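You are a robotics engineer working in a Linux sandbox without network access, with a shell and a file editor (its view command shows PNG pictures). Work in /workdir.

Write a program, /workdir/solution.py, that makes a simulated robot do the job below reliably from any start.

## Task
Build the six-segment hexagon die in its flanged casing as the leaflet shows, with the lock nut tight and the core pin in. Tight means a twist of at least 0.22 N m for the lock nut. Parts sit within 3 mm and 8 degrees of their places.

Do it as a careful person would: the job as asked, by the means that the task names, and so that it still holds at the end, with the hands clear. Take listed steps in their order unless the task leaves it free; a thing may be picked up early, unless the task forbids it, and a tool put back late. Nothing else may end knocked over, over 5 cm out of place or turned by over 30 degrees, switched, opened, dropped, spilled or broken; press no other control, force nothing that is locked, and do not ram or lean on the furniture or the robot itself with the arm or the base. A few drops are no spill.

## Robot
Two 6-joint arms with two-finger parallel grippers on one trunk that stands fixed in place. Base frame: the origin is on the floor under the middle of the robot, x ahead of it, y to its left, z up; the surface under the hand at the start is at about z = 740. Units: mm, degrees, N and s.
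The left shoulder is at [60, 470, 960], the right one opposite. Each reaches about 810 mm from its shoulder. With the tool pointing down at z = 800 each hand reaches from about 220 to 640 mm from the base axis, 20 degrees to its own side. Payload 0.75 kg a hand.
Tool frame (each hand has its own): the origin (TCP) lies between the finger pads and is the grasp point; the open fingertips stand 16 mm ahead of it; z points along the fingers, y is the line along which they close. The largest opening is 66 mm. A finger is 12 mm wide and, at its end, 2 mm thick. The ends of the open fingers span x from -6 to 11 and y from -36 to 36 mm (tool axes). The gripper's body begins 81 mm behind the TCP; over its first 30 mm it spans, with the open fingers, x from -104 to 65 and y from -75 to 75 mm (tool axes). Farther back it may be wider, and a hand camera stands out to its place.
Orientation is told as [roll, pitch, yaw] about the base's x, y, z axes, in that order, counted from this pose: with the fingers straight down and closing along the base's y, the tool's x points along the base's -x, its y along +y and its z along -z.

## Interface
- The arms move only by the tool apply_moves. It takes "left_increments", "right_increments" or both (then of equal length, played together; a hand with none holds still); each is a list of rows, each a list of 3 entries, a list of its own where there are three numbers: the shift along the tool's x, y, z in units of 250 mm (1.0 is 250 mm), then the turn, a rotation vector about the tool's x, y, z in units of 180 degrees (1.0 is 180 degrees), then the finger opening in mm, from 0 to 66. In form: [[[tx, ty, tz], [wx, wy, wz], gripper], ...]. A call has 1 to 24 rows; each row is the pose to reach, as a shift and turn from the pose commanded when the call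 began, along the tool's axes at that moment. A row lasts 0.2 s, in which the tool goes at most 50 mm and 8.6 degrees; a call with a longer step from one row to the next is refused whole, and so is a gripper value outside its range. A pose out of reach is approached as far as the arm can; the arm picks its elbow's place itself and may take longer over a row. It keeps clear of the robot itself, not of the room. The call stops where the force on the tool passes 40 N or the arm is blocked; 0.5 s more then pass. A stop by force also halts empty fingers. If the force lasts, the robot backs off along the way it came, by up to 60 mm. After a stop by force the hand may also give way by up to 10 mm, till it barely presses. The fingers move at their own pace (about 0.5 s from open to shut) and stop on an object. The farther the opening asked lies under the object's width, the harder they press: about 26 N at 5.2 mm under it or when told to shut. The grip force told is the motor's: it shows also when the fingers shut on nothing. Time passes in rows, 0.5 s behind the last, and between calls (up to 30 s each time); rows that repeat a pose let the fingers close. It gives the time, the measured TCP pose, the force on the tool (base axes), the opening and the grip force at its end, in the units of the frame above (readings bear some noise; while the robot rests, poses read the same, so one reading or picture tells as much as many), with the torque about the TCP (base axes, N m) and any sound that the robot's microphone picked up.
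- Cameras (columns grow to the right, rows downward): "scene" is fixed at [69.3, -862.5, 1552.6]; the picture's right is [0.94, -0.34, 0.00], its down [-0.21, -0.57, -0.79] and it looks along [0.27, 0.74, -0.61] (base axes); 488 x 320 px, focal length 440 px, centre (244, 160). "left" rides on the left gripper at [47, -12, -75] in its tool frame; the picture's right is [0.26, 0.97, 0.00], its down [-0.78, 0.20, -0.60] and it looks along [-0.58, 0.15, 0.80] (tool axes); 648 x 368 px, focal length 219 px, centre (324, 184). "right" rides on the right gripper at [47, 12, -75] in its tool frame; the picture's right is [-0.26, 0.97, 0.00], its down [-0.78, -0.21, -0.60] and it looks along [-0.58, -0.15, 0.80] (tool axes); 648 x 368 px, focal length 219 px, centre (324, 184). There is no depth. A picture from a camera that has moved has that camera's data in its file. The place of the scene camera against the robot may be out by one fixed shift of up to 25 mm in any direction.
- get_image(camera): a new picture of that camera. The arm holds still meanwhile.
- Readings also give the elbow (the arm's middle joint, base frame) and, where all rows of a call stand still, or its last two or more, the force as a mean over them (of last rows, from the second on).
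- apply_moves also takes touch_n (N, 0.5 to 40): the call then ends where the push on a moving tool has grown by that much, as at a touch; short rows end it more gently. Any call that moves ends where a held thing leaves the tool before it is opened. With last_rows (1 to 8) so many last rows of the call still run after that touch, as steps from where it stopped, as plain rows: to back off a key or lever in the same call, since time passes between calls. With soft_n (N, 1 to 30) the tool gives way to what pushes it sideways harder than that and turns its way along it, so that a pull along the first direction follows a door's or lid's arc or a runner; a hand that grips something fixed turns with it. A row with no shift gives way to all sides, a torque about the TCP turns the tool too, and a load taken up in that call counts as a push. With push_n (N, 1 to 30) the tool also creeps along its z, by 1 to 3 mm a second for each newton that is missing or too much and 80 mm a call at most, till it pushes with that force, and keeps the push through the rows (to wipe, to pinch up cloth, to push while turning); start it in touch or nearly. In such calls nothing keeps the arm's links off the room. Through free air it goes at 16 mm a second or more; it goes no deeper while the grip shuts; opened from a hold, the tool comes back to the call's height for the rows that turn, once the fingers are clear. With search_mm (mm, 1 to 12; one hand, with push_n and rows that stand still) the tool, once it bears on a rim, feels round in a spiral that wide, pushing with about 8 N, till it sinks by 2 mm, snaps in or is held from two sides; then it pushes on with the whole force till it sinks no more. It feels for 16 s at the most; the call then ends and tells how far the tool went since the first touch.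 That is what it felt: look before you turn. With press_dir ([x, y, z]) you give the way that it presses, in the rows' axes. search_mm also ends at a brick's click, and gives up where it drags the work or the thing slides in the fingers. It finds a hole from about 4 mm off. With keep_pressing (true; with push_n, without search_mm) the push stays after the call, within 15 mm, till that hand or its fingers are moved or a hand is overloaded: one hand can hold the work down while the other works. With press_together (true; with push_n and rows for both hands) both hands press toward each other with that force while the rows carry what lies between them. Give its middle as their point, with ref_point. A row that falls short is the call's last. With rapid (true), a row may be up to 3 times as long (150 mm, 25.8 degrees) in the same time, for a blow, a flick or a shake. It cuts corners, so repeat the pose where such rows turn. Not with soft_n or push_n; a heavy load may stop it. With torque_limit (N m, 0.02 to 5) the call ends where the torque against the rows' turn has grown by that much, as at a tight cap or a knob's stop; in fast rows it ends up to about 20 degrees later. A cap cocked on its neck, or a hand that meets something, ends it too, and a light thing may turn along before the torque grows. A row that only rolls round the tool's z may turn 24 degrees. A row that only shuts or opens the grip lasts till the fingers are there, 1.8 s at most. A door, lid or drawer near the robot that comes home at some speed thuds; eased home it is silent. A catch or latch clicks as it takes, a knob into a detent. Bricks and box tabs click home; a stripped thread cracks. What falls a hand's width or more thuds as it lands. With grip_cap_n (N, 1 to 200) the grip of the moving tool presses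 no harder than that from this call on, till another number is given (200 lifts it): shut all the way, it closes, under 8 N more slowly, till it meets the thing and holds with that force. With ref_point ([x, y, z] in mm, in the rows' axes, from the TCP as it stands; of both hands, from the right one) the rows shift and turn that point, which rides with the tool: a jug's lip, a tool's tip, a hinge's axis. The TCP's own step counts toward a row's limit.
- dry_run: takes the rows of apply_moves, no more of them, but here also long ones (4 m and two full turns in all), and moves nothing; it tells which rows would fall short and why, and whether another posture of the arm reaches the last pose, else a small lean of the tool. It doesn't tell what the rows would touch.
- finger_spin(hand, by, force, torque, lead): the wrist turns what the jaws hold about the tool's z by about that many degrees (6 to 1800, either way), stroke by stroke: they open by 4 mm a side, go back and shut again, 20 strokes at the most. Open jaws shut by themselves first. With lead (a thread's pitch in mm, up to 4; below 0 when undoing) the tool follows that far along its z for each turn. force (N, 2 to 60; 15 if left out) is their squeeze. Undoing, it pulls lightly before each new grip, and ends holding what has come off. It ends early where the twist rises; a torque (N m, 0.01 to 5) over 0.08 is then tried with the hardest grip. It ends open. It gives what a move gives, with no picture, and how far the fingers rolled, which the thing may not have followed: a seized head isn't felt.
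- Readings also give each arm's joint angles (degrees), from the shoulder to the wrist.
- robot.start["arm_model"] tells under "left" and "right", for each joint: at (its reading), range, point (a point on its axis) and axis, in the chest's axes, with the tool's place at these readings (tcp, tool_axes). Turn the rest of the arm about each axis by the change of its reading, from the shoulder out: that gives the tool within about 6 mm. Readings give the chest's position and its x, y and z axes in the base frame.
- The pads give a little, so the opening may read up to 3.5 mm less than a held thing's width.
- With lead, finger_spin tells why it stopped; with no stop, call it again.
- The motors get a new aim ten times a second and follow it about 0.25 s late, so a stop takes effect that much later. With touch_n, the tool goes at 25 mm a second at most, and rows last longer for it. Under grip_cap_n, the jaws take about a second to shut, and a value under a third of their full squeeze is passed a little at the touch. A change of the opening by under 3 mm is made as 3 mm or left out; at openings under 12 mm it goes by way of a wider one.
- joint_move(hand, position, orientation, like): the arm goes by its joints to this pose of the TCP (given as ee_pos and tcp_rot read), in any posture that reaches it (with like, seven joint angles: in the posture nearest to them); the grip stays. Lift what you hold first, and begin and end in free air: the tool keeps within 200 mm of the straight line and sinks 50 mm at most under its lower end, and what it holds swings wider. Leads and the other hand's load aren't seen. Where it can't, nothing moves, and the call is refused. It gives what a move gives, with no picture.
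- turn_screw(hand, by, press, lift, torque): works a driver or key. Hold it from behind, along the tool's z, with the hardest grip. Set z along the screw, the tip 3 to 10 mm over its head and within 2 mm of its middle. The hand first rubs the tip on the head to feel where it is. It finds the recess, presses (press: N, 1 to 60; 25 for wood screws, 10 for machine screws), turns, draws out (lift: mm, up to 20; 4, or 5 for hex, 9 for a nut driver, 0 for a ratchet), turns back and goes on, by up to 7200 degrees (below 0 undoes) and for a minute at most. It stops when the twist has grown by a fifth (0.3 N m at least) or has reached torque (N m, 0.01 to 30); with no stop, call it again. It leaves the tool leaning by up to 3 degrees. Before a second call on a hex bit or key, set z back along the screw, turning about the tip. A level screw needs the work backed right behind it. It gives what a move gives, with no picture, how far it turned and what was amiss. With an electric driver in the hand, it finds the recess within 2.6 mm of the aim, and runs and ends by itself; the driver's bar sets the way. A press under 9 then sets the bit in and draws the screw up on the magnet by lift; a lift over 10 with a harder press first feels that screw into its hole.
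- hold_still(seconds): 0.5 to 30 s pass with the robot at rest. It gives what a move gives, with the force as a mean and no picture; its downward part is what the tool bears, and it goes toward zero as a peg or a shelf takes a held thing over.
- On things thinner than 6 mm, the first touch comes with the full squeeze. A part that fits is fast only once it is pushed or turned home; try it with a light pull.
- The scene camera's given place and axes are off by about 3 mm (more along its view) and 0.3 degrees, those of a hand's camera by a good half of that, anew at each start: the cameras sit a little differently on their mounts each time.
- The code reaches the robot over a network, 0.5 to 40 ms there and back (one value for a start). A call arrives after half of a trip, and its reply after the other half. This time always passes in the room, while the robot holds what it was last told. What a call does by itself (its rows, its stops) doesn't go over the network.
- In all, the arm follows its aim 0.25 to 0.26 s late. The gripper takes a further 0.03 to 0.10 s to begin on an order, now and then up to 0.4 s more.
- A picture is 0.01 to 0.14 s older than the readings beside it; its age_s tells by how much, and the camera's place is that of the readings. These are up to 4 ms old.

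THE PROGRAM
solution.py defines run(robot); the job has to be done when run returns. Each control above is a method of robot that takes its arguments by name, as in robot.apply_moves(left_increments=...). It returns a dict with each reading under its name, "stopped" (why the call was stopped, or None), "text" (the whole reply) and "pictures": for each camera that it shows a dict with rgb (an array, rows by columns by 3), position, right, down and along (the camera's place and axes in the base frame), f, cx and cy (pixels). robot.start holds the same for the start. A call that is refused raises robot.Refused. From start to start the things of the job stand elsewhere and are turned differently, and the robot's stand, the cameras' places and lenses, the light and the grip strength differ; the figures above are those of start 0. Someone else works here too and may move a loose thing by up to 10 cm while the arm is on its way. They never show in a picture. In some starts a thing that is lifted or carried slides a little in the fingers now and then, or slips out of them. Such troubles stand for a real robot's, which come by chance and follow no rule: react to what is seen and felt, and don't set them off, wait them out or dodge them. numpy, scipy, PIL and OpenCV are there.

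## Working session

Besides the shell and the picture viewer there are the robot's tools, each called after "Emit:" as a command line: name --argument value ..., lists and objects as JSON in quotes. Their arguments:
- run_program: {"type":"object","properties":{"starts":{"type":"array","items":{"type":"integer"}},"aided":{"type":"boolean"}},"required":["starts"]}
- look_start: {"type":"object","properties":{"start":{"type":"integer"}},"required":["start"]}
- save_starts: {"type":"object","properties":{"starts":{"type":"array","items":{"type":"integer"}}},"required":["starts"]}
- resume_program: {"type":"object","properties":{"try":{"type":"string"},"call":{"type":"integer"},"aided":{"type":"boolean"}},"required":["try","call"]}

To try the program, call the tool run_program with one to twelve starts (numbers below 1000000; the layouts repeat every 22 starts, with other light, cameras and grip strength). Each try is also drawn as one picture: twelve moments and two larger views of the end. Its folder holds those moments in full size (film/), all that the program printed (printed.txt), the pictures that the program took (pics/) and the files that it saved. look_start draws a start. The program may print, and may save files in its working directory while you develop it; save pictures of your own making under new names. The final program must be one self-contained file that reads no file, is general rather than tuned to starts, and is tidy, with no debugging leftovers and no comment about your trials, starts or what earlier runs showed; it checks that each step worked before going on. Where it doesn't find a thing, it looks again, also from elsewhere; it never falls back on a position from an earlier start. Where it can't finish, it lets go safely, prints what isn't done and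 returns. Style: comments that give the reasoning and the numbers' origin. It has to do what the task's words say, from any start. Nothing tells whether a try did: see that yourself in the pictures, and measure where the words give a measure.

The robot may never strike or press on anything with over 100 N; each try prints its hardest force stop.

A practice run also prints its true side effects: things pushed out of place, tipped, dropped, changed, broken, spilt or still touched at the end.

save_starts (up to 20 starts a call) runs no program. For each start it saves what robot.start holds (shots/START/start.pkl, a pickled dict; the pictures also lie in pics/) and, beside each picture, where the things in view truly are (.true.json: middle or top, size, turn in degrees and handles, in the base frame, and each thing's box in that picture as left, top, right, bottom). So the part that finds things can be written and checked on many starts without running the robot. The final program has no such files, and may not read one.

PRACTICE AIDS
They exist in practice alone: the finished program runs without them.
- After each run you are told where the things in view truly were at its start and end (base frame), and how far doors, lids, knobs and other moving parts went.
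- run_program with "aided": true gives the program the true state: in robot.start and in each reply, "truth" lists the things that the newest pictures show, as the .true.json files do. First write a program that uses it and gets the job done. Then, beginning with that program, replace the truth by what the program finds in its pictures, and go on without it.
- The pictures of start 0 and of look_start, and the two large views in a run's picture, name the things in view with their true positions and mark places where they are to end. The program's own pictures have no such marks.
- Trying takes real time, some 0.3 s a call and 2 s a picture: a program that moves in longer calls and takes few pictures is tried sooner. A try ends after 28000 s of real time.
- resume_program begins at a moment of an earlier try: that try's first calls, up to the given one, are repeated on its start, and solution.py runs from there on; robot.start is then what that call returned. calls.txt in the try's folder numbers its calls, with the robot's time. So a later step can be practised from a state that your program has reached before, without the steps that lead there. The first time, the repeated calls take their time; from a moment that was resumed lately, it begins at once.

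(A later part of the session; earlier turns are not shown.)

```bash
cd /workdir; cat src/50_scene.py src/55_search.py
```

```text
# ---------------------------------------------------------------------------- where things are

WOBBLE = np.array([.6, .6, .6, .15, .15, .15])      # of a hand's pose, from picture to picture
MISFIT = np.array([.15, .15, .15, .3, .3, .3])      # of a part's pose, however sharp the picture
ON_TABLE = np.array([4, 4, .1, .02, .02, 8])
PERCHED = np.array([1, 1, 1, 4, 4, 4])
CLOSE = (1.5, 1.2, 1, .7, .7)       # pixels within which edges draw a fit that starts from a fine search


def adjoint(T):
    """Turns a small step in the frame T into one in the frame that T is given in."""
    R, p = T[:3, :3], T[:3, 3]
    return np.block([[R, np.cross(p, R.T).T * RAD], [np.zeros((3, 3)), R]])


class Thing:
    """A part, with its pose relative to what carries it: the table (None), an arm or another part."""

    def __init__(self, kind, local, parent=None, shape=None):
        self.kind, self.local, self.parent = kind, local, parent
        self.shape = shape or SHAPES[kind]
        self.index = None               # of its pose among the scene's unknowns
        self.seat = None                # where it was put in the casing
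        self.perched = False            # it has fallen onto another thing

    def pose(self, view=None):
        if self.parent is None:
            return self.local
        if isinstance(self.parent, Thing):
            return self.parent.pose(view) @ self.local
        return (view.tool if view and view.arm is self.parent else self.parent.true_pose()) @ self.local

    @property
    def awry(self):
        """Whether it rests in a way that it has to be got out of by whatever grip there is."""
        toppled = self.kind in ("nut", "ring") and self.parent is None and self.local[2, 2] < .9
        return self.perched or toppled

    def middle(self, view=None):
        return apply(self.pose(view), self.shape.middle)

    def corners(self):
        return apply(self.pose(), self.shape.hull)


class Scene:
    """One running estimate of the arms' errors and the parts' poses, with their joint covariance.

    A picture tells where a part's edges lie against the camera. The same parts seen from many
    postures thus tell the arms' errors too, which reach 35 mm at the fingertips.
    """

    def __init__(self, arms):
        self.arms, self.things = arms, []
        self.cov = np.diag(np.tile(ARM_SPREAD, len(arms)) ** 2)
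        self.index = dict(zip(arms, np.arange(len(self.cov)).reshape(len(arms), -1)))

    def add(self, thing):
        """Gives a thing the first six unknowns that are not in use."""
        places = range(len(self.arms) * len(ARM_SPREAD), len(self.cov) + 1, 6)
        thing.index = min(set(places) - {other.index[0] for other in self.things}) + np.arange(6)
        self.cov = np.pad(self.cov, (0, 6 * (thing.index[0] == len(self.cov))))
        self.things.append(thing)
        self.put(thing, thing.local)
        return thing

    def put(self, thing, local, parent=None, spread=ON_TABLE, frame=None):
        """Starts a thing's estimate afresh."""
        thing.local, thing.parent = local, parent
        self.cov[thing.index] = self.cov[:, thing.index] = 0
        self.loosen(thing, spread, frame)

    def loosen(self, thing, spread, frame=None):
        """Allows that the thing may have shifted by this much. The spread is along the axes of `frame`,
        a pose in the parent's frame; without one, along the parent's axes at the thing's own place."""
        A = adjoint(inverse(thing.local) @ (pose(thing.local[:3, 3]) if frame is None else frame)) * spread
        self.cov[np.ix_(thing.index, thing.index)] += A @ A.T

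    def of_kind(self, kind):
        return [thing for thing in self.things if thing.kind == kind]

    def revise(self, thing, local, spread, frame=None):
        """A search has put the thing at `local`; the old estimate stays within the new one's doubt."""
        leap = pose_step(inverse(local) @ thing.local)
        thing.local = local
        self.loosen(thing, spread, frame)
        self.cov[np.ix_(thing.index, thing.index)] += np.outer(leap, leap)

    def family(self, thing):
        return [thing] + [other for other in self.things if other.parent is thing]

    def in_sight(self, view, thing):
        """The thing's edge points and tangents that the view should show, in the thing's frame."""
        T = inverse(view.T) @ thing.pose(view)
        middle = apply(T, thing.shape.middle)
        if not 20 < middle[2] < 450 or isinstance(thing.parent, Arm) and thing.parent is not view.arm:
            return np.zeros((2, 0, 3))
        points, tangents = thing.shape.edges(inverse(T)[:3, 3])
        seen = apply(T, points)
        i = np.flatnonzero((seen[:, 2] > 20) & (view.covered[view.at(view.pixels(seen))] == 0))
        for other in self.things:
            back = inverse(other.pose(view)) @ view.T
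            if other is not thing and len(i):
                there = apply(inverse(back), other.shape.middle)
                if norm(there - middle * (there @ middle) / (middle @ middle)) < other.shape.radius + thing.shape.radius:
                    i = i[~other.shape.hides(apply(back, seen[i]), back[:3, 3])]
        return points[i], tangents[i]

    @staticmethod
    def project(view, thing, points, tangents):
        T = inverse(view.T) @ thing.pose(view)
        return view.project_edges(apply(T, points), tangents @ T[:3, :3].T)

    def support(self, views, thing):
        """The share of the edges of a thing, and of the parts in it, that the pictures bear out. Each picture
        counts with the direction in which that share is least, so that a line on the bench passes for no part."""
        found, total, ways = 0, 20, polygon(12, 1)[:6].T
        for view in views:
            edges = [self.project(view, part, *self.in_sight(view, part)) for part in self.family(thing)]
            pixels, normals, length = map(np.concatenate, zip(*edges))
            if len(pixels):
                offsets, strengths = view.crossings(pixels, normals, 2)
                shown, weights = (strengths * (np.abs(offsets) < 1.1)).max(1), length * (normals @ ways).T ** 2
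                found += length.sum() * (weights @ shown / (weights.sum(1) + 1e-9)).min()
                total += length.sum()
        return found / total

    def likely_poses(self, views, thing, turn):
        """Tries a thing's edges, and those of the parts in it, at all places within 11 mm.
        Gives the three best; small shifts are the likelier."""
        shifts, centre = grid((-11.2, -11.2), (11.2, 11.2), .8).reshape(-1, 3), pose(thing.middle())
        yaws = np.arange(-turn, turn + 1, 2 if thing.shape.radius > 30 else 4)
        yaws = yaws if thing.shape.period or lies(thing.local) else np.zeros(1)
        moves = [centre @ pose(R=about(2, yaw)) @ inverse(centre) for yaw in yaws]
        tallies = np.zeros((2, len(yaws), len(shifts)))
        for view in views:
            edges = [(part.pose(), *self.in_sight(view, part)) for part in self.family(thing)]
            points = np.concatenate([apply(T, points) for T, points, _ in edges])
            tangents = np.concatenate([tangents @ T[:3, :3].T for T, _, tangents in edges])
            some = slice(None, None, len(points) // 200 + 1)
            for k, T in enumerate(moves if len(points) else []):
                tallies[:, k] += view.tally(apply(T, points[some]), tangents[some] @ T[:3, :3].T, shifts)
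        scores = tallies[0] / (tallies[1] + 25) - .004 * norm(shifts, axis=1) - .001 * np.abs(yaws)[:, None]
        poses = []
        for _ in range(3):
            k, i = np.unravel_index(scores.argmax(), scores.shape)
            poses.append(pose(shifts[i]) @ moves[k] @ thing.local)
            scores[:, norm(shifts - shifts[i], axis=1) < 1.7] = -1
        return poses

    def track(self, views, thing, spread, turn=16, others=(), margin=0.0):
        """Fits a thing on the table, which may have been shifted, and its neighbours; gives its support.
        Bright metal hides some edges and mirrors others, so the best of several fits is kept.
        The `others`, poses quite unlike the present one, have to fit better by a `margin`."""
        near = [t for t in self.things if norm(t.middle() - thing.middle()) < 150 and not isinstance(t.parent, Arm)]
        fields = [(owner, name) for owners, name in ((self.arms, "errors"), (self.arms, "wobble"), (views, "wobble"),
                                                     (self.things, "local"), ([self], "cov")) for owner in owners]

        def state():
            return [getattr(*field).copy() for field in fields]

        def restore(values):
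            for field, value in zip(fields, values):
                setattr(*field, value.copy())
            for view in views:
                view.update()

        before, place, fits = state(), thing.middle(), []
        likely = [thing.local] + self.likely_poses(views, thing, turn)
        for k, local in enumerate(likely + list(others)):
            restore(before)
            self.revise(thing, local, spread) if k < len(likely) else self.put(thing, local)
            self.adjust(views, near, CLOSE)
            support = self.support(views, thing)
            fits.append((support - .008 * norm(thing.middle() - place) - margin * (k >= len(likely)), support, state()))
        _, support, best = max(fits, key=lambda fit: fit[0])
        restore(best)
        return support

    def adjust(self, views, things, widths=(2.5, 1.8, 1.3, 1, .7, .7), fresh=True):
        """Fits the things' edges to the pictures. Each edge point is drawn to the picture's edges
        near it, within a width (in pixels) that narrows round by round. Only `fresh` pictures
        tell about the arms too; others have done so before."""
        n, errors = len(self.cov), len(ARM_SPREAD)
        prior = np.diag(np.r_[np.zeros(n), np.tile(WOBBLE ** -2, len(views))])
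        prior[:n, :n] = np.linalg.inv(self.cov)
        total = np.zeros(len(prior))
        by_errors = [np.array([pose_step(inverse(v.tool) @ v.arm.true_pose(v.q, v.arm.errors + d, v.wobble))
                               for d in np.eye(errors) * .1]).T / .1 for v in views]
        edges = [[(thing, *self.in_sight(view, thing)) for thing in things] for view in views]
        for width in widths:
            fits = []
            for k, view in enumerate(views):
                for thing, points, tangents in edges[k]:
                    if len(points) < 8:
                        continue
                    T = inverse(view.T) @ thing.pose(view)
                    pixels, normals, length = self.project(view, thing, points, tangents)
                    M = np.zeros((6, len(prior)))       # how the unknowns move the thing against the camera
                    M[:, thing.index] = np.eye(6)
                    if isinstance(thing.parent, Thing):
                        M[:, thing.parent.index] = adjoint(inverse(thing.local))
                    if fresh and thing.parent is not view.arm:
                        by_tool = -adjoint(inverse(thing.pose(view)) @ view.tool)
                        M[:, self.index[view.arm]] = by_tool @ by_errors[k]
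                        M[:, n + 6 * k:n + 6 * k + 6] = by_tool
                    outward = (normals * (pixels - view.centre)).sum(1) / view.f
                    push = np.c_[normals, -outward] * view.f / apply(T, points)[:, 2:] @ T[:3, :3]
                    J = np.c_[push, np.cross(points, push) * RAD]
                    # The size of a small part in the fingers tells little about its distance.
                    ray = np.r_[inverse(T)[:3, 3] - thing.shape.middle, 0, 0, 0] * .5 / thing.shape.radius
                    misfit = np.diag(MISFIT ** 2) + np.outer(ray, ray) * (thing.parent is view.arm)
                    # Points count as independent, and good to 0.6 px, from 3 px apart.
                    fits.append((M, J, misfit, np.minimum(length / 3, 1) / .6 ** 2,
                                 *view.crossings(pixels, normals, np.ceil(2.5 * width + 1))))
            step = np.zeros(len(prior))
            for _ in range(4):
                H, g = prior.copy(), -prior @ total
                for M, J, misfit, share, offsets, strengths in fits:
                    pull = strengths * np.exp(-.5 * ((offsets - (J @ (M @ step))[:, None]) / width) ** 2)
                    weight = share * pull.sum(1) / (pull.sum(1) + .25)
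                    goal = (pull * offsets).sum(1) / (pull.sum(1) + 1e-9)
                    h = (J.T * weight) @ J
                    soften = M.T @ np.linalg.inv(np.eye(6) + h @ misfit)
                    H += soften @ h @ M
                    g += soften @ ((J.T * weight) @ goal)
                step = np.linalg.solve(H, g)
            total += step
            for arm in self.arms:
                arm.errors = arm.errors + step[self.index[arm]]
            for thing in self.things:
                thing.local = thing.local @ step_pose(step[thing.index])
            for k, view in enumerate(views):
                view.wobble += step[n + 6 * k:n + 6 * k + 6]
                view.update()
        for view in views:
            if np.array_equal(view.q, view.arm.q):
                view.arm.wobble = view.wobble.copy()
        self.cov = np.linalg.inv(H)[:n, :n]
        self.cov = (self.cov + self.cov.T) / 2

    def rough_out(self, views):
        """A first estimate of the arms' errors: those at which the pictures agree best on where the
        islands on the mat lie, whose middles are about 14 mm above it. Gives those places.

        Which island is which is not known, so the fit is started from many guesses."""
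        islands = [view.islands() for view in views]
        spread = np.kron(np.eye(len(self.arms)), np.diag(ARM_SPREAD)[:, :9])

        def places(x):
            errors = spread @ x
            return np.concatenate([ground(v.arm.true_pose(v.q, errors[self.index[v.arm]]) @ v.arm.mount, rays, TABLE + 14)
                                   for v, (rays, _) in zip(views, islands)])

        unit = np.eye(spread.shape[1])
        spots = places(0 * unit[0])
        shifts = np.stack([places(x) - spots for x in unit], -1)
        owner = np.repeat(np.arange(len(views)), [len(rays) for rays, _ in islands])
        distance = norm(spots - np.array([view.T[:3, 3] for view in views])[owner], axis=1)
        size = distance * np.sqrt(np.concatenate([area for _, area in islands]))
        size[(size < 14) | (distance > 450)] = np.nan
        a, b = np.nonzero((owner[:, None] < owner) & (np.abs(np.log(size[:, None] / size)) < .35)
                          & (norm(spots[:, None] - spots, axis=2) < 90))
        gaps, J = spots[a] - spots[b], shifts[a] - shifts[b]
        x = np.random.default_rng(0).normal(size=(100, len(unit)))
        for width in (14, 14, 10, 10, 7, 7, 5, 5, 4, 4):
            fit = np.exp(-.5 * ((gaps + np.tensordot(x, J, (1, 2))) ** 2).sum(2) / width ** 2)
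            H = np.tensordot(fit, J.transpose(0, 2, 1) @ J, 1) + unit * width ** 2
            x = -np.linalg.solve(H, (fit @ np.einsum("pi,pik->pk", gaps, J))[..., None])[..., 0]
        best = (fit.sum(1) - .25 * (x * x).sum(1)).argmax()
        for arm in self.arms:
            arm.errors = (spread @ x[best])[self.index[arm]]
        for view in views:
            view.update()
        spots, agreed = places(x[best]), []
        for i in a[np.argsort(-fit[best])][:(fit[best] > .1).sum()]:
            agreed += [spots[i]] * all(norm(spots[i] - spot) > 20 for spot in agreed)
        return agreed


# ---------------------------------------------------------------------------- finding parts

BENCH = np.array([[200.0, -440.0], [720.0, 520.0]])     # where a part within the arms' reach can be
WANTED = {"casing": 1, "ejector": 1, "segment": 6, "ring": 1, "nut": 1, "pin": 1}
BRASS = ("ejector", "pin")
LEAFLET_WIDTH = 420.0
PIN_FOOT = 6.0                      # the pin's hole in the block ends so far above the table


def laid(kind, height, roll=0.0, tilt=90.0):
    """A part on its side with its middle at this height, rolled about its axis."""
    return pose(height * UP, about(1, tilt) @ about(2, roll)) @ pose(-SHAPES[kind].middle)


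# The ways a part can lie on the table. A segment lies on its inner face, a flank or its outer face;
# the nut on its side or upside down.
LYING = {
    "ejector": [laid("ejector", 6.7)],
    "segment": [laid("segment", 6, 180), laid("segment", 6.2, 120), laid("segment", 6)],
    "ring": [laid("ring", 24.5)],
    "nut": [laid("nut", 29), laid("nut", 15, tilt=180)],
    "pin": [laid("pin", 4.9, tilt=86.8)],
}


def upended(thing):
    return thing.local @ pose(thing.shape.height * UP, about(0, 180))


def standing(x, y, yaw):
    return pose([x, y, TABLE], about(2, yaw))


def resting(kind, T):
    """The pose in which a part comes to rest that is let go at T."""
    if SHAPES[kind].period == 0:    # a round part's own turn is of no account
        T = T @ pose(R=about(2, heading(-T[2, :3])))
    rest = max([np.eye(4)] + LYING.get(kind, []), key=lambda rest: rest[2, :3] @ T[2, :3])
    turn = T[:3, :3] @ rest[:3, :3].T
    yaw = np.arctan2(turn[1, 0] - turn[0, 1], turn[0, 0] + turn[1, 1]) / RAD
    return standing(*apply(T, SHAPES[kind].middle)[:2], yaw) @ rest


def match(views, shape, poses, shifts, above=0.0):
    """How well the views show the shape at each pose, moved by each shift; 0.25 and more is good.

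    Only edges `above` the table count. Few visible edges lower the score.
    """
    tallies = np.zeros((2, len(poses), len(shifts)))
    centre = shifts.mean(0)
    middle = apply(poses[0], shape.middle) + centre
    probes = middle + np.r_[shifts[::7] - centre, np.eye(3) * shape.radius, -np.eye(3) * shape.radius]
    for view in views:
        distance = norm(middle - view.T[:3, 3])
        for k, T in enumerate(poses if distance < 480 and view.sees(probes, 600).any() else []):
            points, tangents = shape.sketch(apply(inverse(T), view.T[:3, 3] - centre))
            points = apply(T, points)
            high = points[:, 2] > TABLE + above - 1
            tallies[:, k] += min(1, (300 / distance) ** 2) * view.tally(points[high], tangents[high] @ T[:3, :3].T, shifts)
    return tallies[0] / (tallies[1] + 25)


def sweep(views, shape, rest, low, high, above=0.0, keep=4):
    """The best matches (score, pose) of a shape, posed as `rest` on the table, within a rectangle."""
    middle = np.r_[(low + high) / 2, TABLE + 14]
    fine = .4 + .6 * all(norm(view.T[:3, 3] - middle) > 150 for view in views)      # close pictures need finer steps
    spots = grid(low, high, 2.5 * fine)
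    step = min(12, 220 / shape.radius) if lies(rest) else 20 if shape.radius < 20 else 10
    yaws = np.arange(0, 360 if lies(rest) else max(shape.period, 1), step * fine)
    poses = [standing(0, 0, yaw) @ rest for yaw in yaws]
    # Only where the views show some edges is it worth trying the shape.
    middles = spots + apply(poses[0], shape.middle)[2] * UP
    busy, seen = np.zeros((2,) + spots.shape[:2])
    for view in views:
        near = view.sees(middles)
        busy += near * view.busy()[view.spot(middles)]
        seen += near
    worth = maximum_filter(busy > .5 * seen, 13 if 25 < shape.radius < 45 else 3)
    scores = np.zeros((len(poses),) + worth.shape, np.float32)
    for i in range(0, worth.shape[0], 20):
        for j in range(0, worth.shape[1], 20):
            a, b = np.nonzero(worth[i:i + 20, j:j + 20])
            if len(a):
                scores[:, a + i, b + j] = match(views, shape, poses, spots[a + i, b + j], above)
    best = scores.max(0)
    peaks = np.argwhere((best == maximum_filter(best, 9)) & (best > .08))
    peaks = sorted(peaks.tolist(), key=lambda p: -best[p[0], p[1]])[:keep]
    return [refine(views, shape, pose(spots[i, j]) @ poses[scores[:, i, j].argmax()], above) for i, j in peaks]


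def refine(views, shape, T, above):
    """The best match (score, pose) between the steps of a sweep."""
    shifts = grid((-2.4, -2.4), (2.4, 2.4), .8).reshape(-1, 3)
    yaws = np.arange(-3, 4) * (4 if shape.radius < 30 or not lies(T) else 1.5) if shape.period or lies(T) else [0]
    poses = [spun(T, apply(T, shape.middle), yaw) for yaw in yaws]
    scores = match(views, shape, poses, shifts, above)
    k, i = np.unravel_index(scores.argmax(), scores.shape)
    return scores[k, i], pose(shifts[i]) @ poses[k]


def perches(views, shape, known):
    """The best matching poses of a part that may rest in any attitude on the `known` things.
    Each attitude is lowered onto their relief at each spot; the best are then varied in ever finer steps."""
    corners = np.concatenate([thing.corners() for thing in known])
    low, high = corners.min(0), corners.max(0)
    cells = grid(low - 2 * shape.radius - 2, high + 2 * shape.radius + 2, 1) + TABLE * UP
    relief = np.full(cells.shape[:2], TABLE)
    for thing in known:
        heights = thing.shape.relief(apply(inverse(thing.pose()), cells))
        relief = np.maximum(relief, (heights > 0) * (heights + thing.pose()[2, 3]))
    relief = minimum_filter(relief, 3)
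    spots = grid(low - .85 * shape.radius, high + .85 * shape.radius, 2.5).reshape(-1, 3)
    skin = shape.skin[::len(shape.skin) // 80 + 1] - shape.middle
    rng, finds = np.random.default_rng(0), []

    def best(R, middles):
        T = pose(R=R) @ pose(-shape.middle)
        scores = match(views, shape, [T], middles, -np.inf)[0]
        return scores.max(), pose(middles[scores.argmax()]) @ T

    for R in Rotation.random(1500, random_state=rng).as_matrix():
        points = skin @ R.T
        under = np.rint(spots[:, None] + points - cells[0, 0]).astype(int)
        finds.append(best(R, spots + np.outer((relief[under[..., 0], under[..., 1]] - points[:, 2]).max(1), UP)))
    cube = np.mgrid[-2:3, -2:3, -2:3].reshape(3, -1).T
    for keep, step in ((60, 1.2), (24, .7), (10, .4)):
        finds = [max((best(rot(turn) @ T[:3, :3], apply(T, shape.middle) + step * cube)
                      for turn in rng.normal(size=(30, 3)) * step * 100 / shape.radius), key=lambda find: find[0])
                 for _, T in sorted(finds, key=lambda find: -find[0])[:keep]]
    return [T for _, T in finds]


def find_mat(views):
    """The green mat's outline, and the pose of the leaflet's lower edge (x points behind it):
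    a line with green before it and none behind."""
    spots = grid((180, -440), (800, 560), 4) + TABLE * UP
    green, seen = np.zeros((2,) + spots.shape[:2])
    for view in views:
        near = view.sees(spots, 600)
        green += near * view.mat()[view.spot(spots)]
        seen += near
    green = (green / np.maximum(seen, 1)).astype(np.float32)
    _, labels, stats, _ = cv2.connectedComponentsWithStats((green > .5).astype(np.uint8))
    if len(stats) < 2:
        raise Trouble("the mat is not in sight")
    mat = outline_of(spots[labels == 1 + stats[1:, cv2.CC_STAT_AREA].argmax()])
    along = np.arange(-LEAFLET_WIDTH / 2, LEAFLET_WIDTH / 2, 6)
    middles, best = grid((590, -200), (750, 330), 4).reshape(-1, 3), (-np.inf, None)
    for yaw in range(-20, 21):
        score = 0
        for ahead, weight in ((-6, 1), (6, -1), (20, -1)):
            line = middles[:, None] + np.c_[0 * along + ahead, along, 0 * along] @ about(2, yaw).T
            cells = ((line - spots[0, 0])[..., 1::-1] / 4).astype(np.float32)
            score = score + weight * cv2.remap(green, cells, None, cv2.INTER_LINEAR).mean(1)
        best = max(best, (score.max(), standing(*middles[score.argmax(), :2], yaw)), key=lambda b: b[0])
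    return mat, best[1]


def leaflet_gap(leaflet, points):
    """How far these points stay clear of the leaflet, which leans back by 35 degrees."""
    x, y, z = apply(inverse(leaflet), points).T
    return np.maximum(z * np.sin(35 * RAD) - x * np.cos(35 * RAD), np.abs(y) - LEAFLET_WIDTH / 2 - 10)


def brassiness(views, shape, T, depth=11, yellow=.4):
    """The share of a shape's body, to this depth below its top, where the logarithm of red over blue
    passes `yellow`. It is about 1 on brass in the light, 0.3 on the wooden bench and 0 on steel."""
    top = shape.hull[shape.hull[:, 2] == shape.height].mean(0)
    points = apply(T, top - np.arange(1, depth + 1, 2)[:, None] * UP + level(polygon(4, 2), 0)[:, None])
    votes = [np.zeros(1)]
    for view in views:
        colours = np.log(view.rgb[view.spot(points)][view.sees(points, 400)] + 8.0)
        votes.append((colours[:, 0] - colours[:, 2] > yellow) & (colours[:, 0] > colours[:, 1]))
    return np.concatenate(votes).mean()
```

```bash
cd /workdir; cat src/60_grips.py src/70_bench.py
```

```text
# ---------------------------------------------------------------------------- grips

def box(x, y, z):
    return np.array([[a, b, c] for a in x for b in y for c in z], float)


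PAD = np.array([3.5, 0, 12])        # the point of the tool frame that the fingertips close on
# The gripper's body as the other hand's camera shows it: the fingers' rail, the camera, and a bracket.
BODY = [box((-22, 32), (-76, 76), (-81, -130)),
        np.array([[x, y, z] for x, z in ((30, -81), (47, -72), (66, -84), (66, -120), (30, -120)) for y in (-30, 30)], float),
        box((-105, -20), (-28, 28), (-100, -150))]
# For each part: the directions that the fingers may close along, the width there, the heights of the
# holds for carrying, that of the hold for building, and the most that the tool may lean in building.
# Ejector and segment are built in held so high that the fingers stay above what is in the casing already.
HOLDS = {
    "casing": (range(0, 180, 15), 50, [31.5], 31.5, 0),
    "ejector": (range(0, 180, 60), 13, [27, 38], 33, 20),
    "segment": ([0], 12, [20, 27], 26.8, 10),
    "ring": (range(0, 180, 15), 49, [10.5], 10.5, 10),
    "nut": (range(0, 180, 15), 58, [18], 18, 0),
    "pin": ([90], 12, [61], 61, 55),
}
# A part that rests awry is taken by either end or at its middle, whichever stands clear.
AWRY_HOLDS = {"ejector": [19, 5, 33], "segment": [14, 4, 24], "ring": [8, 4, 12], "nut": [18, 9], "pin": [60]}
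WEIGHTS = {"ejector": .4, "segment": .7, "ring": .7, "nut": 2.5, "pin": .3}     # N, from their volumes


def pinch(point, closing, lean, pad=PAD):
    """The tool's pose that closes on a point along this heading."""
    R = tool_axes(closing + 90, lean)
    return pose(point - R @ pad, R)


class Grip:
    """A way to hold a part: the tool's pose in the part's frame, the width between the pads, and
    the openings before and in the grip."""

    def __init__(self, tool, width, cost, room=16, shut=0):
        self.tool, self.width, self.cost = tool, width, cost
        self.opening, self.shut = min(round(width) + room, 66), shut


def grips(thing, purpose):
    """All grips to "build" with, "carry" or "slide" a part as it rests. A leaning tool reaches farther."""
    directions, width, heights, height, most = HOLDS[thing.kind]
    to_build = purpose == "build"
    if lies(thing.pose()) and not thing.awry:
        return lying_grips(thing, purpose) if thing.kind == "pin" or not to_build else []
    ways = [(np.zeros(3), closing, width, 0) for closing in directions]
    if thing.kind == "segment" and not to_build:        # by one flank and the edge across from it
        ways += [(np.array([1.4, 2.65 * side, 0]), 60 * side, 18.4, .5) for side in (1, -1)]
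    if thing.kind == "ejector" and not to_build:        # across its corners
        ways += [(np.zeros(3), closing + 30, 14.5, 1.5) for closing in directions]
    if thing.awry:                      # from any side; among other things, with the very tips and little room
        return [Grip(pinch(point + z * UP, closing + flip, lean, PAD + 2.5 * UP * thing.perched), width, cost + .5 * bool(k), 9)
                for point, closing, width, cost in ways for flip in (0, 180) for lean in range(0, 360, 10)
                for k, z in enumerate(AWRY_HOLDS[thing.kind])]
    pad = PAD * [thing.kind != "nut", 1, 1]     # the nut must be on the axis that the wrist rolls about
    return [Grip(pinch(point + z * UP, closing + flip, lean, pad), width, cost + abs(lean) / 12 + k)
            for point, closing, width, cost in ways for flip in (0, 180)
            for k, z in enumerate([height] if to_build else heights)
            for lean in (range(-most, most + 1, 5) if to_build else range(-60, 61, 5))]


def lying_grips(thing, purpose):
    """Level pinches with the fingertips close to the table. As the tool swings over, a pinch across
    the part stands it up, and one on its two ends rolls it. A segment squirts out of the first kind
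    unless it lies on its inner face, with its widest edges on top; half shut, it will do for sliding."""
    T, shape, ways, found = thing.pose(), thing.shape, [], []
    axis = heading(T[:3, 2])
    across = thing.corners() @ about(2, axis)[:, 1]
    if thing.kind != "segment" or T[2, 0] > .9:
        ways.append((apply(T, (shape.height - 8) * UP), axis + 90, np.ptp(across), 0))
    elif purpose == "slide":
        aside = (across.max() + across.min()) / 2 - thing.middle() @ about(2, axis)[:, 1]
        ways.append((thing.middle() + aside * about(2, axis)[:, 1], axis + 90, np.ptp(across) - 1, np.ptp(across) - 5))
    if thing.kind != "pin":
        ways.append((thing.middle(), axis, shape.height, 0))
    elif purpose != "build":            # by its shank, should its head lie against something
        ways += [(apply(T, z * UP), axis + 90, 6, 0) for z in (6, 20, 36)]
    for point, closing, width, shut in ways:
        for flip in (0, 180):
            for lean in range(-55, 56, 5):
                tool = pinch(point, closing + flip, lean)
                tool = raised(tool, TABLE + 1.3 - apply(tool, FEELER)[:, 2].min())
                found.append(Grip(inverse(T) @ tool, width, abs(lean) / 60 + 2 * (width < 8), 12, shut))
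    return found


def gripper(opening):
    """The gripper's convex pieces, as corners in the tool frame; the fingers come last."""
    return BODY + [on_finger(hull, side, opening) for hull in (FINGER_ROOT, FEELER) for side in (1, -1)]


@functools.lru_cache
def gripper_faces(opening):
    return [ConvexHull(piece).equations for piece in gripper(opening)]


# ---------------------------------------------------------------------------- looking round

# Where the left hand takes the first pictures (x, y, z, yaw, lean); the right one mirrors it.
# Together they show each spot of the bench about five times, and the postures differ a lot,
# since that is what shows the arm's errors.
SURVEY = [(280, 320, 905, -80, 0), (420, 260, 930, 0, 5), (500, 150, 910, 60, -8), (410, 160, 910, 10, -10),
          (450, 120, 900, 5, 28), (435, 10, 900, -40, 42), (310, 10, 900, -85, -5), (280, 10, 900, -25, -5),
          (290, 150, 920, 0, -12)]
TALLEST = 72.0                      # the standing core pin; the kits beside the mat are no taller
# Shares of a part's edges that must show: to be found from afar, from close by, and to be still there.
SURE, SEEN, THERE = .56, .42, .28


class Bench:
    """The work place as the robot knows it: looking, searching and getting about."""

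    def __init__(self, robot):
        self.robot = robot
        self.arms = [Arm(robot, "left"), Arm(robot, "right")]
        self.scene = Scene(self.arms)
        self.mat = self.leaflet = None
        self.lost = []                  # parts that are not where they were thought to be
        self.busy = set(self.arms)      # the arms that are not parked
        self.mirages = []               # what looked like a part from afar and was none
        self.misses = []                # the tool's poses in grips that failed

    def look(self, arm):
        return View(arm, self.robot.get_image(camera=arm.name)["pictures"][arm.name])

    # -- getting about

    def tops(self, a, b, within):
        """Height of the tallest thing near the line from a to b."""
        top = TABLE + TALLEST * any(p[2] < TABLE + 120 and inside(self.mat, p) < -10 for p in (a, b))
        for thing in self.scene.things:
            if not isinstance(thing.parent, Arm) and off_line(thing.middle(), a, b) < within + thing.shape.radius:
                top = max(top, thing.corners()[:, 2].max())
        return top

    def over(self, arm, T, top):
        """T, raised till the hand and what it holds clear this height, and drawn in to be in reach."""
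        points = np.concatenate(gripper(arm.grip) + [apply(t.local, t.shape.hull) for t in [arm.held] if t])
        lift = max(top + 16 - apply(T, points)[:, 2].min(), 0)
        inward = (arm.shoulder - T[:3, 3]) * [1, 1, 0]
        for back in range(0, 120, 6):
            high = pose(lift * UP + back * inward / norm(inward)) @ T
            if arm.joints_for(high, 8) is not None:
                return high
        raise Trouble("out of the %s arm's reach" % arm.name)

    def travel(self, arm, T):
        """Up, across and down to T, with the other arm out of the way."""
        for other in self.busy - {arm}:
            self.park(other)
        self.busy.add(arm)
        now = arm.true_pose()
        top = self.tops(now[:3, 3], T[:3, 3], 75)
        for extra in range(0, 121, 15):     # as low as the gripper's body allows all along the way
            stops = [self.over(arm, P, top + extra) for P in (now, T)]
            way = [arm.true_pose(q) for q in arm.line(*map(arm.joints_for, stops))]
            if all(self.clearance(P, arm.grip, arm.held) > 12 for P in way):
                break
        for stop in stops + [T]:
            if norm(arm.miss(stop)) > (1 if stop is T else 6):
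                arm.move(stop, 120 if arm.held else 200)

    def park(self, arm):
        """The hand waits high up at its own side."""
        if arm.true_pose()[2, 3] < TABLE + 120:
            arm.move(self.over(arm, arm.true_pose(), TABLE + 90))
        arm.move(pose([260, arm.side * 430, 1000], tool_axes(0)))
        self.busy.discard(arm)

    def clearance(self, T, opening, but):
        """The gap between the gripper at T and the table, the leaflet and all things `but` one.
        The fingertips may come right down to the table."""
        pieces = [apply(T, piece) for piece in gripper(opening)]
        body, points = np.concatenate(pieces[:len(BODY)]), []
        gap = np.concatenate(pieces[:-2])[:, 2].min() - TABLE if pieces[-1][:, 2].min() > TABLE else 0
        if self.leaflet is not None:
            gap = min(gap, leaflet_gap(self.leaflet, np.concatenate(pieces)).min() - 5)
            off_mat = body[inside(self.mat, body) < -40]
            gap = min(gap, off_mat[:, 2].min(initial=np.inf) - TABLE - TALLEST + 10)
        for thing in self.scene.things:
            if thing is not but and not isinstance(thing.parent, Arm) and norm(thing.middle() - T[:3, 3]) < 260:
                skin = apply(inverse(T) @ thing.pose(), thing.shape.skin)
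                if thing.kind == "block" and but and but.parent is None and lies(but.local):
                    # To get at a part that has rolled against the light block, a finger's sloping back may nudge it.
                    skin = skin[(np.abs(skin[:, 1]) < opening / 2 + 5) | (skin[:, 2] < -25)]
                points.append(skin)
        for faces in gripper_faces(opening) if points and gap > 0 else []:
            gap = min(gap, (np.concatenate(points) @ faces[:, :3].T + faces[:, 3]).max(1).min(initial=np.inf))
        return gap

    # -- looking

    def look_from(self, arm, T):
        self.travel(arm, T)
        if arm.grip < 66 and not arm.held:
            arm.fingers(66)
        return self.look(arm)

    def survey(self, shift=0):
        poses = [(arm, pose([x - shift, arm.side * (y + shift), z], tool_axes(arm.side * (yaw + shift), lean)))
                 for arm in self.arms for x, y, z, yaw, lean in SURVEY]
        return [self.look_from(arm, T) for arm, T in poses if arm.joints_for(T, 10) is not None]

    def get_bearings(self):
        """Takes the first pictures; finds the cameras' mounts, the arms' errors and the parts."""
        for arm in self.arms:
            arm.resync()
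            self.park(arm)
        views = self.survey()
        for arm in self.arms:
            fit_mount(arm, [view for view in views if view.arm is arm])
            fit_green(arm, [view for view in views if view.arm is arm])
        spots = self.scene.rough_out(views)
        self.mat, self.leaflet = find_mat(views)
        # The parts that stand free settle the arms' errors. The rest are then easier to see.
        windows = [(spot[:2] - 12, spot[:2] + 12, False, 1) for spot in spots]
        for groups in ([windows], [windows, [(*BENCH, False)]]):
            self.scene = Scene(self.arms)
            for group in groups:
                finds = [find for window in group for find in self.candidates(views, *window)]
                for score, kind, T in sorted(finds, key=lambda find: -find[0]):
                    if score > .22 and self.is_news(kind, T):
                        self.scene.add(Thing(kind, T))
            self.scene.adjust(views, self.scene.things, (3, 2.5, 2, 1.6, 1.3, 1, .7, .7))
        self.scene.things = [thing for thing in self.scene.things if self.scene.support(views, thing) > SURE]
        self.mat, self.leaflet = find_mat(views)
        self.take_stock(views, *BENCH)

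    def missing(self):
        return [kind for kind, count in WANTED.items() if len(self.scene.of_kind(kind)) < count]

    def is_news(self, kind, T):
        """Whether such a part is missing, and there is room for it at T."""
        find = Thing(kind, T)
        points = np.r_[find.corners(), [find.middle()]]
        in_block = kind == "pin" and not lies(T)
        for thing in self.scene.things:
            if thing.parent is None and not (in_block and thing.kind == "block") and (
                    inside(outline_of(thing.corners()), points).max() > 3 or inside(outline_of(points), thing.middle()) > 0):
                return False
        known = any(kind == other and norm(find.middle() - place) < 8 for other, place in self.mirages)
        return kind in self.missing() and not known and leaflet_gap(self.leaflet, T[None, :3, 3])[0] > 5

    def candidates(self, views, low, high, lying, keep=6):
        """Matches (score, kind, pose) for the missing parts, standing or lying, within a rectangle."""
        found = []
        for kind in self.missing():
            shape, lift = SHAPES[kind], PIN_FOOT * (kind == "pin")
            for rest in LYING.get(kind, []) if lying else [pose(lift * UP)]:
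                hidden = SHAPES["block"].height if lift and not lying else 0
                for score, T in sweep(views, shape, rest, low, high, hidden, keep + WANTED[kind] * (keep > 1)):
                    # Brass in the shade may look dark, but steel never looks yellow.
                    brass = brassiness(views, shape, T) > .4
                    found.append((score - .08 * (brass != (kind in BRASS)) * (1 + brass), kind, T))
        return found

    def take_stock(self, views, low, high):
        """Looks into the likeliest matches for the missing parts; most parts stand, so those come first."""
        finds = []
        for lying, least, keep in ((False, .3, 6), (True, .17, 30)):       # any long edge matches a lying part
            finds = sorted(finds + self.candidates(views, low, high, lying, keep), key=lambda find: -find[0])
            for score, kind, T in [find for find in finds if self.is_news(*find[1:])][:6 + keep]:
                if score > least and self.is_news(kind, T):
                    self.inspect(views, self.scene.add(Thing(kind, T)))
        for pin in self.scene.of_kind("pin"):
            if pin.parent is None and not lies(pin.local) and not self.scene.of_kind("block"):
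                self.find_block(views, pin)

    def find_block(self, views, pin):
        """The block is only in the way. The pin stands 21 mm off its middle."""
        shape, foot = SHAPES["block"], pin.local[:3, 3] * [1, 1, 0] + TABLE * UP
        poses = [pose(foot, about(2, yaw)) @ pose([-21, 0, 0]) for yaw in range(0, 360, 3)]
        scores = match(views, shape, poses, grid((-2, -2), (2, 2), 1).reshape(-1, 3)).max(1)
        self.scene.adjust(views, [self.scene.add(Thing("block", poses[scores.argmax()]))], fresh=False)

    def inspect(self, views, thing):
        """Keeps a find if these pictures leave no doubt; else closer ones tell what is there, if anything."""
        self.scene.adjust(views, [thing], fresh=False)
        support, place = self.scene.support(views, thing), thing.middle()
        if support > SURE and thing.local[2, 2] > .9:
            return
        close = self.look_at(place, 75, (0, 50, -50)) if support > .3 else []
        self.scene.things.remove(thing)
        finds = [find for lying in (False, True) for find in self.candidates(close, place[:2] - 15, place[:2] + 15, lying, 1)]
        for _, kind, T in sorted(finds, key=lambda find: -find[0])[:1]:
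            if self.is_news(kind, T):
                find = self.scene.add(Thing(kind, T))
                # The mat's border and the other kits beyond it may look much like a part, except in colour.
                plain = inside(self.mat, place) > 5 or kind in BRASS and brassiness(close, find.shape, T, find.shape.height, .65) > .55
                if self.confirm(close, find) > (SEEN if plain else SURE):
                    return
                self.scene.things.remove(find)
        self.mirages.append((thing.kind, place))

    def look_at(self, point, distance, sides):
        """Pictures of a point from about this far before the fingers, from several sides."""
        views = []
        arm = min(self.arms, key=lambda arm: norm(point - arm.shoulder) + 40 * (arm not in self.busy) + 150 * bool(arm.held))
        for side in sides:
            for lean in range(0, 61, 10):
                outward = heading(point - arm.shoulder)
                R = about(2, outward) @ about(1, -lean) @ about(2, -side * arm.side * np.sign(outward * arm.side + .1)) @ DOWN
                T = pose(point + 20 * UP - distance * R[:, 2], R)
                if arm.joints_for(T, 15) is not None and self.clearance(T, 66, None) > 12:
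                    views.append(self.look_from(arm, T))
                    break
        return views

    def confirm(self, views, thing):
        """Fits a thing on the table to close pictures, and gives its support. A segment looks much the same
        when it is turned by 120 degrees or lies on another face, and the nut and a lying pin end for end.
        So those poses are tried too."""
        place, rests = thing.middle()[:2], ([np.eye(4)] + LYING["segment"]) * (thing.kind == "segment")
        others = [T for rest in rests for _, T in sweep(views, thing.shape, rest, place - 9, place + 9, keep=1)]
        if thing.kind == "nut":
            others = [upended(thing)]
        elif thing.kind == "pin" and lies(thing.local):
            others = [spun(thing.local, thing.middle(), 180)]
        # An upturned nut shows all the edges of an upright one and more, so it wins a draw.
        margin = -.03 if thing.kind == "nut" and not thing.awry else .08
        return self.scene.track(views, thing, [1.5, 1.5, 0, 0, 0, 3], others=others, margin=margin)

    def forget(self, thing):
        """A part is not where it was thought to be. The casing is kept for the sake of what is in it."""
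        self.lost.append((thing.kind, thing.middle() * [1, 1, 0] + TABLE * UP))
        if thing.kind != "casing":
            block = self.scene.of_kind("block") * (thing.kind == "pin" and thing.parent is None and not lies(thing.local))
            self.scene.things = [t for t in self.scene.things if t not in [thing] + block]

    def search(self, kind, views, low, high):
        """Whether a part that has been moved, dropped or overlooked turns up in these pictures."""
        self.mirages = []
        if kind == "casing" and kind not in self.missing():
            return self.find_casing(views, low, high)
        self.scene.adjust(views, self.scene.things)
        self.take_stock(views, np.maximum(low, BENCH[0]), np.minimum(high, BENCH[1]))
        return kind not in self.missing()

    def find_perched(self, kind, base, likely):
        """Looks for a dropped part on, in and against another thing, and at some `likely` poses.
        Gives it if it is there."""
        known = self.scene.family(base)
        views = self.look_at(base.middle(), 70, (0, 60, -60, 120))
        if len(views) < 2:
            return None
        self.scene.adjust(views, known)
        for view in views:
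            for other in self.scene.things:
                view.blank(*self.scene.project(view, other, *self.scene.in_sight(view, other))[:2])
        thing, fits = self.scene.add(Thing(kind, pose())), []
        for T in perches(views, thing.shape, known) + likely:
            self.scene.put(thing, T, spread=PERCHED)
            self.scene.adjust(views, [thing], CLOSE, fresh=False)
            fits.append((self.scene.support(views, thing), thing.local))
        support, T = max(fits, key=lambda fit: fit[0])
        self.scene.put(thing, T, spread=PERCHED)
        thing.perched = True
        if support > SURE:
            return thing
        self.scene.things.remove(thing)

    def find_casing(self, views, low, high):
        """Finds the casing again. Of its two ways round, that nearer to the last one is taken."""
        casing = self.scene.of_kind("casing")[0]
        before = casing.local
        for _, T in sweep(views, casing.shape, np.eye(4), low, high, keep=2):
            self.scene.put(casing, T @ pose(R=about(2, 180 * (T[:3, 0] @ before[:3, 0] < 0))))
            close = self.look_at(casing.middle(), 90, (0, 50))
            if close and self.confirm(close, casing) > SEEN:
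                return True
        self.scene.put(casing, before)
        return False
```

```bash
cd /workdir; cat src/80_hands.py
```

```text
# ---------------------------------------------------------------------------- picking and placing

IN_HAND = np.array([.9, .3, 1.2, .6, 1.5, .6])     # the pads fix all but two shifts and one turn
SLIDING = np.array([.4, .05, .8, .1, 1, .1])        # what may change between two pictures
SEATED = np.array([.4, .4, .2, .8, .8, 1.5])        # a part's play in its seat
# Strains: comfortable, the most for building, and the most for taking a part. Towards full stretch, 606,
# the joints' play moves the hand by 5 mm.
COMFORT, LIMIT, STRETCH = 555, 566, 594


class Hands(Bench):
    """Taking parts up, seeing how they sit in the fingers, and setting them down."""

    def ease(self, arm, T):
        """How comfortably the arm works at these poses and just above: 0 at best, infinite if it can't."""
        q, strain = arm.readings(T)
        cost = (np.maximum(strain - COMFORT, 0) / 25) ** 2 + np.maximum(np.abs(q[..., 5]) - 60, 0) / 100
        cost = cost + np.maximum(24 - q[..., 4], 0) / 6     # a straight wrist has to swing far for a small move
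        cost = cost + np.maximum(np.abs(q[..., 3]) - 90, 0) / 30
        wrist = T[..., :2, 3] - arm.links[2] * T[..., :2, 2]
        cost = cost + np.maximum(260 - norm(wrist, axis=-1), 0) / 20        # the trunk is near
        steep = T[..., 2, 2] < -.48     # flatter than 61 degrees, the gripper's body is on the table
        return np.where(steep & (np.maximum(strain, arm.readings(raised(T, 35))[1]) < STRETCH), cost, np.inf)

    def plan(self, thing, places, purpose):
        """The best (cost, arm, grip, place) to bring a thing to a place, or None.
        `places` gives, for each arm that may do it, poses and their costs."""
        choices, best = grips(thing, purpose), (np.inf,)
        tools = np.array([grip.tool for grip in choices]).reshape(-1, 4, 4)
        takes = thing.pose() @ tools
        tried = sum(4 * (norm((takes - T) * [30, 30, 30, 1], axis=(1, 2)) < 15) for T in self.misses)
        for arm, (poses, costs) in places.items():
            take = np.maximum(self.ease(arm, takes), self.ease(arm, self.stand_off(takes))) + tried
            take += [grip.cost + .3 * (arm not in self.busy) for grip in choices]
            fit = np.flatnonzero(take < np.inf)
            totals = take[fit, None] + self.ease(arm, poses @ tools[fit, None]) + costs
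            for i in np.argsort(totals.min(1, initial=np.inf))[:150]:
                grip, T = choices[fit[i]], takes[fit[i]]
                if totals[i].min(initial=np.inf) >= best[0]:
                    break
                gap = min(self.clearance(P, grip.opening, thing) for P in (T, self.stand_off(T)))
                for k in np.argsort(totals[i])[:20 * (gap > (1 if thing.perched else 3))]:
                    cost = totals[i, k] + max(12 - gap, 0) / 5
                    if cost < best[0] and (purpose == "build" or self.clearance(poses[k] @ grip.tool, grip.opening, thing) > 8):
                        best = cost, arm, grip, poses[k]
        return best if best[0] < np.inf else None

    @staticmethod
    def stand_off(T, distance=38):
        """Before and above a grip, where the camera has the part in full view."""
        return raised(T @ pose([0, 0, -distance * .8]), distance * .2)

    def grasp(self, arm, thing, grip):
        """Closes the fingers on a thing, after two close looks at it."""
        self.misses.append(thing.pose() @ grip.tool)        # until it has worked
        self.travel(arm, self.stand_off(thing.pose() @ grip.tool))
        arm.fingers(grip.opening)
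        for distance in (38, 20):
            arm.settle(self.stand_off(thing.pose() @ grip.tool, distance), 2.5, 2)
            self.behold(arm, thing)
            if norm(arm.miss(thing.pose() @ grip.tool)[3:]) > 25:
                raise Trouble("the %s is turned otherwise than it seemed" % thing.kind)
        T = thing.pose() @ grip.tool
        arm.settle(self.stand_off(T, 14), 1.5, 2)
        arm.move(T, 30, free=False)
        if norm(arm.miss(T)[:3]) < 5:       # else a finger has landed on something
            arm.settle(T, .9, 5)
        there = norm(arm.miss(T)[:3]) < 3.5
        if there:
            arm.fingers(grip.shut)
        if not there or abs(arm.opening + 1.5 - grip.width) > 3:     # the pads give by 1.5 mm
            if there:
                self.forget(thing)
            arm.fingers(grip.opening)
            arm.move(self.stand_off(T), 60, free=False)
            raise Trouble("the fingers did not get round the " + thing.kind)
        self.misses.pop()

    @staticmethod
    def haul(arm, shift):
        """Drags what the hand holds. The soft arm trails its aim, so the aim goes on by as much, then eases off."""
        goal = pose(shift) @ arm.true_pose()
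        arm.move(goal, 30, free=False)
        arm.move(pose(arm.miss(goal)[:3] * [1, 1, 0]) @ goal, 30, free=False)
        arm.move(arm.true_pose(), 20, free=False)

    def slide(self, arm, thing, grip, place):
        """Takes a thing along the table to a place."""
        self.grasp(arm, thing, grip)
        local = inverse(arm.true_pose()) @ thing.local
        try:
            self.haul(arm, (place - thing.local)[:3, 3] + UP * (2 if thing.kind == "casing" else .5))
        finally:
            self.scene.put(thing, resting(thing.kind, arm.true_pose() @ local))
            arm.fingers(grip.opening)
        self.withdraw(arm, thing)

    def withdraw(self, arm, thing):
        arm.move(self.over(arm, self.stand_off(arm.true_pose()), TABLE), 60, free=False)
        self.behold(arm, thing)

    def pick(self, arm, thing, grip):
        self.grasp(arm, thing, grip)
        T = thing.pose() @ grip.tool
        self.attach(arm, thing, grip)
        arm.move(raised(T, 28), 50, free=thing.kind != "pin")

    def behold(self, arm, thing):
        if self.confirm([self.look(arm)], thing) < THERE:
            self.forget(thing)
            raise Trouble("the %s is not where it was" % thing.kind)

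    def attach(self, arm, thing, grip):
        """The closing pads centre the part and turn it parallel to them."""
        slip = pose_step(pose(-PAD) @ inverse(arm.true_pose()) @ thing.pose() @ grip.tool @ pose(PAD))
        local = pose(PAD) @ step_pose(slip * [1, 0, 1, 0, 1, 0]) @ pose(-PAD) @ inverse(grip.tool)
        self.scene.put(thing, local, arm, IN_HAND, pose(PAD))
        arm.held, arm.width, thing.perched = thing, arm.opening, False
        arm.doubt[:, 0, 0] += (SAG * WEIGHTS[thing.kind] / 25) ** 2

    def check_hold(self, arm):
        if arm.held and arm.opening < arm.width - 3:
            raise Trouble("the %s has slipped out" % arm.held.kind)

    def fit_held(self, view, margin=0.0):
        """Finds how the part sits in the fingers now. Many poses along the line of sight look alike,
        so the likeliest counts: no change, or else a slide the way its weight pulls.
        Where other edges lie behind the part, a change has to show by some `margin`."""
        arm, thing = view.arm, view.arm.held
        self.check_hold(arm)
        down = -view.tool[2, :3] * [1, 0, 1]
        down /= norm(down)
        along, across = grid((-4.9, -4.2), (12, 4.2), .7).reshape(-1, 3).T[:2]
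        slides = np.outer(along, down) + np.outer(across, np.cross(down, [0, 1, 0]))
        angles = np.arange(-20, 21, 2.0)
        turned = [pose(PAD, about(1, a)) @ pose(-PAD) @ thing.local for a in angles]
        scores = match([view], thing.shape, [view.tool @ T for T in turned], slides @ view.tool[:3, :3].T, -np.inf)
        scores -= np.maximum(.008 * along, -.015 * along) + .02 * np.abs(across) + .006 * np.abs(angles[:, None])
        k, i = np.unravel_index(scores.argmax(), scores.shape)
        if scores[k, i] >= scores[angles == 0, norm(slides, axis=1) < .8].max() + margin:
            self.scene.revise(thing, pose(slides[i]) @ turned[k], SLIDING, pose(PAD))
            self.scene.adjust([view], [thing], CLOSE)

    def examine(self, arm, goal):
        """On the way to a goal, looks at the held part where there is bare mat behind it."""
        now, hull = arm.true_pose()[:3, 3], apply(arm.held.local, arm.held.shape.hull[::5])
        goal = self.over(arm, goal, TABLE + 40)
        tools = np.array([pose(shift) @ goal for shift in grid((-150, -150), (150, 150), 25).reshape(-1, 3)])
        eye, points = apply(goal, arm.mount[:3, 3]), apply(goal, hull)
        behind = np.concatenate([eye + (points - eye) * (TABLE + z - eye[2]) / (points[:, 2:] - eye[2]) for z in (0, 30)])
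        behind = behind + (tools - goal)[:, None, :3, 3]
        gap = inside(self.mat, behind)
        for thing in self.scene.things:
            if thing.parent is None:
                gap = np.minimum(gap, -inside(outline_of(thing.corners()), behind))
        way = norm(tools[:, :3, 3] - now, axis=1) + 1.5 * norm(tools[:, :3, 3] - goal[:3, 3], axis=1)
        costs = self.ease(arm, tools) + way / 100 + np.maximum(15 - gap.min(1), 0) / 4
        for T in tools[np.argsort(costs)][:np.isfinite(costs).sum()]:
            T = self.over(arm, T, self.tops(T[:3, 3], T[:3, 3], 75))
            if self.clearance(T, arm.grip, arm.held) > 12:
                self.travel(arm, T)
                break
        self.fit_held(self.look(arm))

    def release(self, arm, local, parent=None, play=16):
        """Opens the fingers by `play`; the part is then expected at `local`."""
        thing, arm.held = arm.held, None
        self.scene.put(thing, local, parent, SEATED if parent else ON_TABLE)
        arm.doubt[:, 0, 0] += (SAG * WEIGHTS[thing.kind] / 25) ** 2
        arm.fingers(min(arm.opening + 1.5 + play, 66))

    def set_down(self, arm, place):
        """Puts the held part on the table."""
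        thing = arm.held

        def tool(height):
            return raised(place, height) @ inverse(thing.local)

        self.travel(arm, tool(15))
        view = self.look(arm)
        self.fit_held(view)
        self.scene.adjust([view], [t for t in self.scene.things if t is not thing and norm(t.middle() - thing.middle()) < 160])
        arm.move(tool(6), 40)
        arm.settle(tool(6), 2, 2)
        for depth in (1.5, 4, 7):       # till the table holds the hand up
            arm.move(tool(-depth), 20, free=False)
            if arm.miss(tool(-depth))[2] < -1.2:
                break
        self.check_hold(arm)
        arm.move(arm.true_pose(), 20, free=False)
        thing.seat = None
        self.release(arm, resting(thing.kind, thing.pose()))
        self.withdraw(arm, thing)

    def free_spots(self, thing, room):
        """Points of the mat that have this much room round them."""
        spots = grid((240, -320), (560, 340), 12).reshape(-1, 3) + TABLE * UP
        gap = inside(self.mat, spots) + room - thing.shape.radius + 8
        for other in self.scene.things:
            if other is not thing and other.parent is None:
                gap = np.minimum(gap, -inside(outline_of(other.corners()), spots))
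        return spots[gap > room], gap[gap > room] - room

    def strain(self, arm, points, height=55):
        """The arm's strain with the fingers upright over these points."""
        T = np.tile(pose(R=tool_axes(0)), np.shape(points)[:-1] + (1, 1))
        T[..., :3, 3] = points * [1, 1, 0] + (TABLE + height) * UP
        return np.minimum(arm.readings(T)[1], 606) + np.maximum(norm(T[..., :3, 3] - arm.shoulder, axis=-1) - 630, 0)
```

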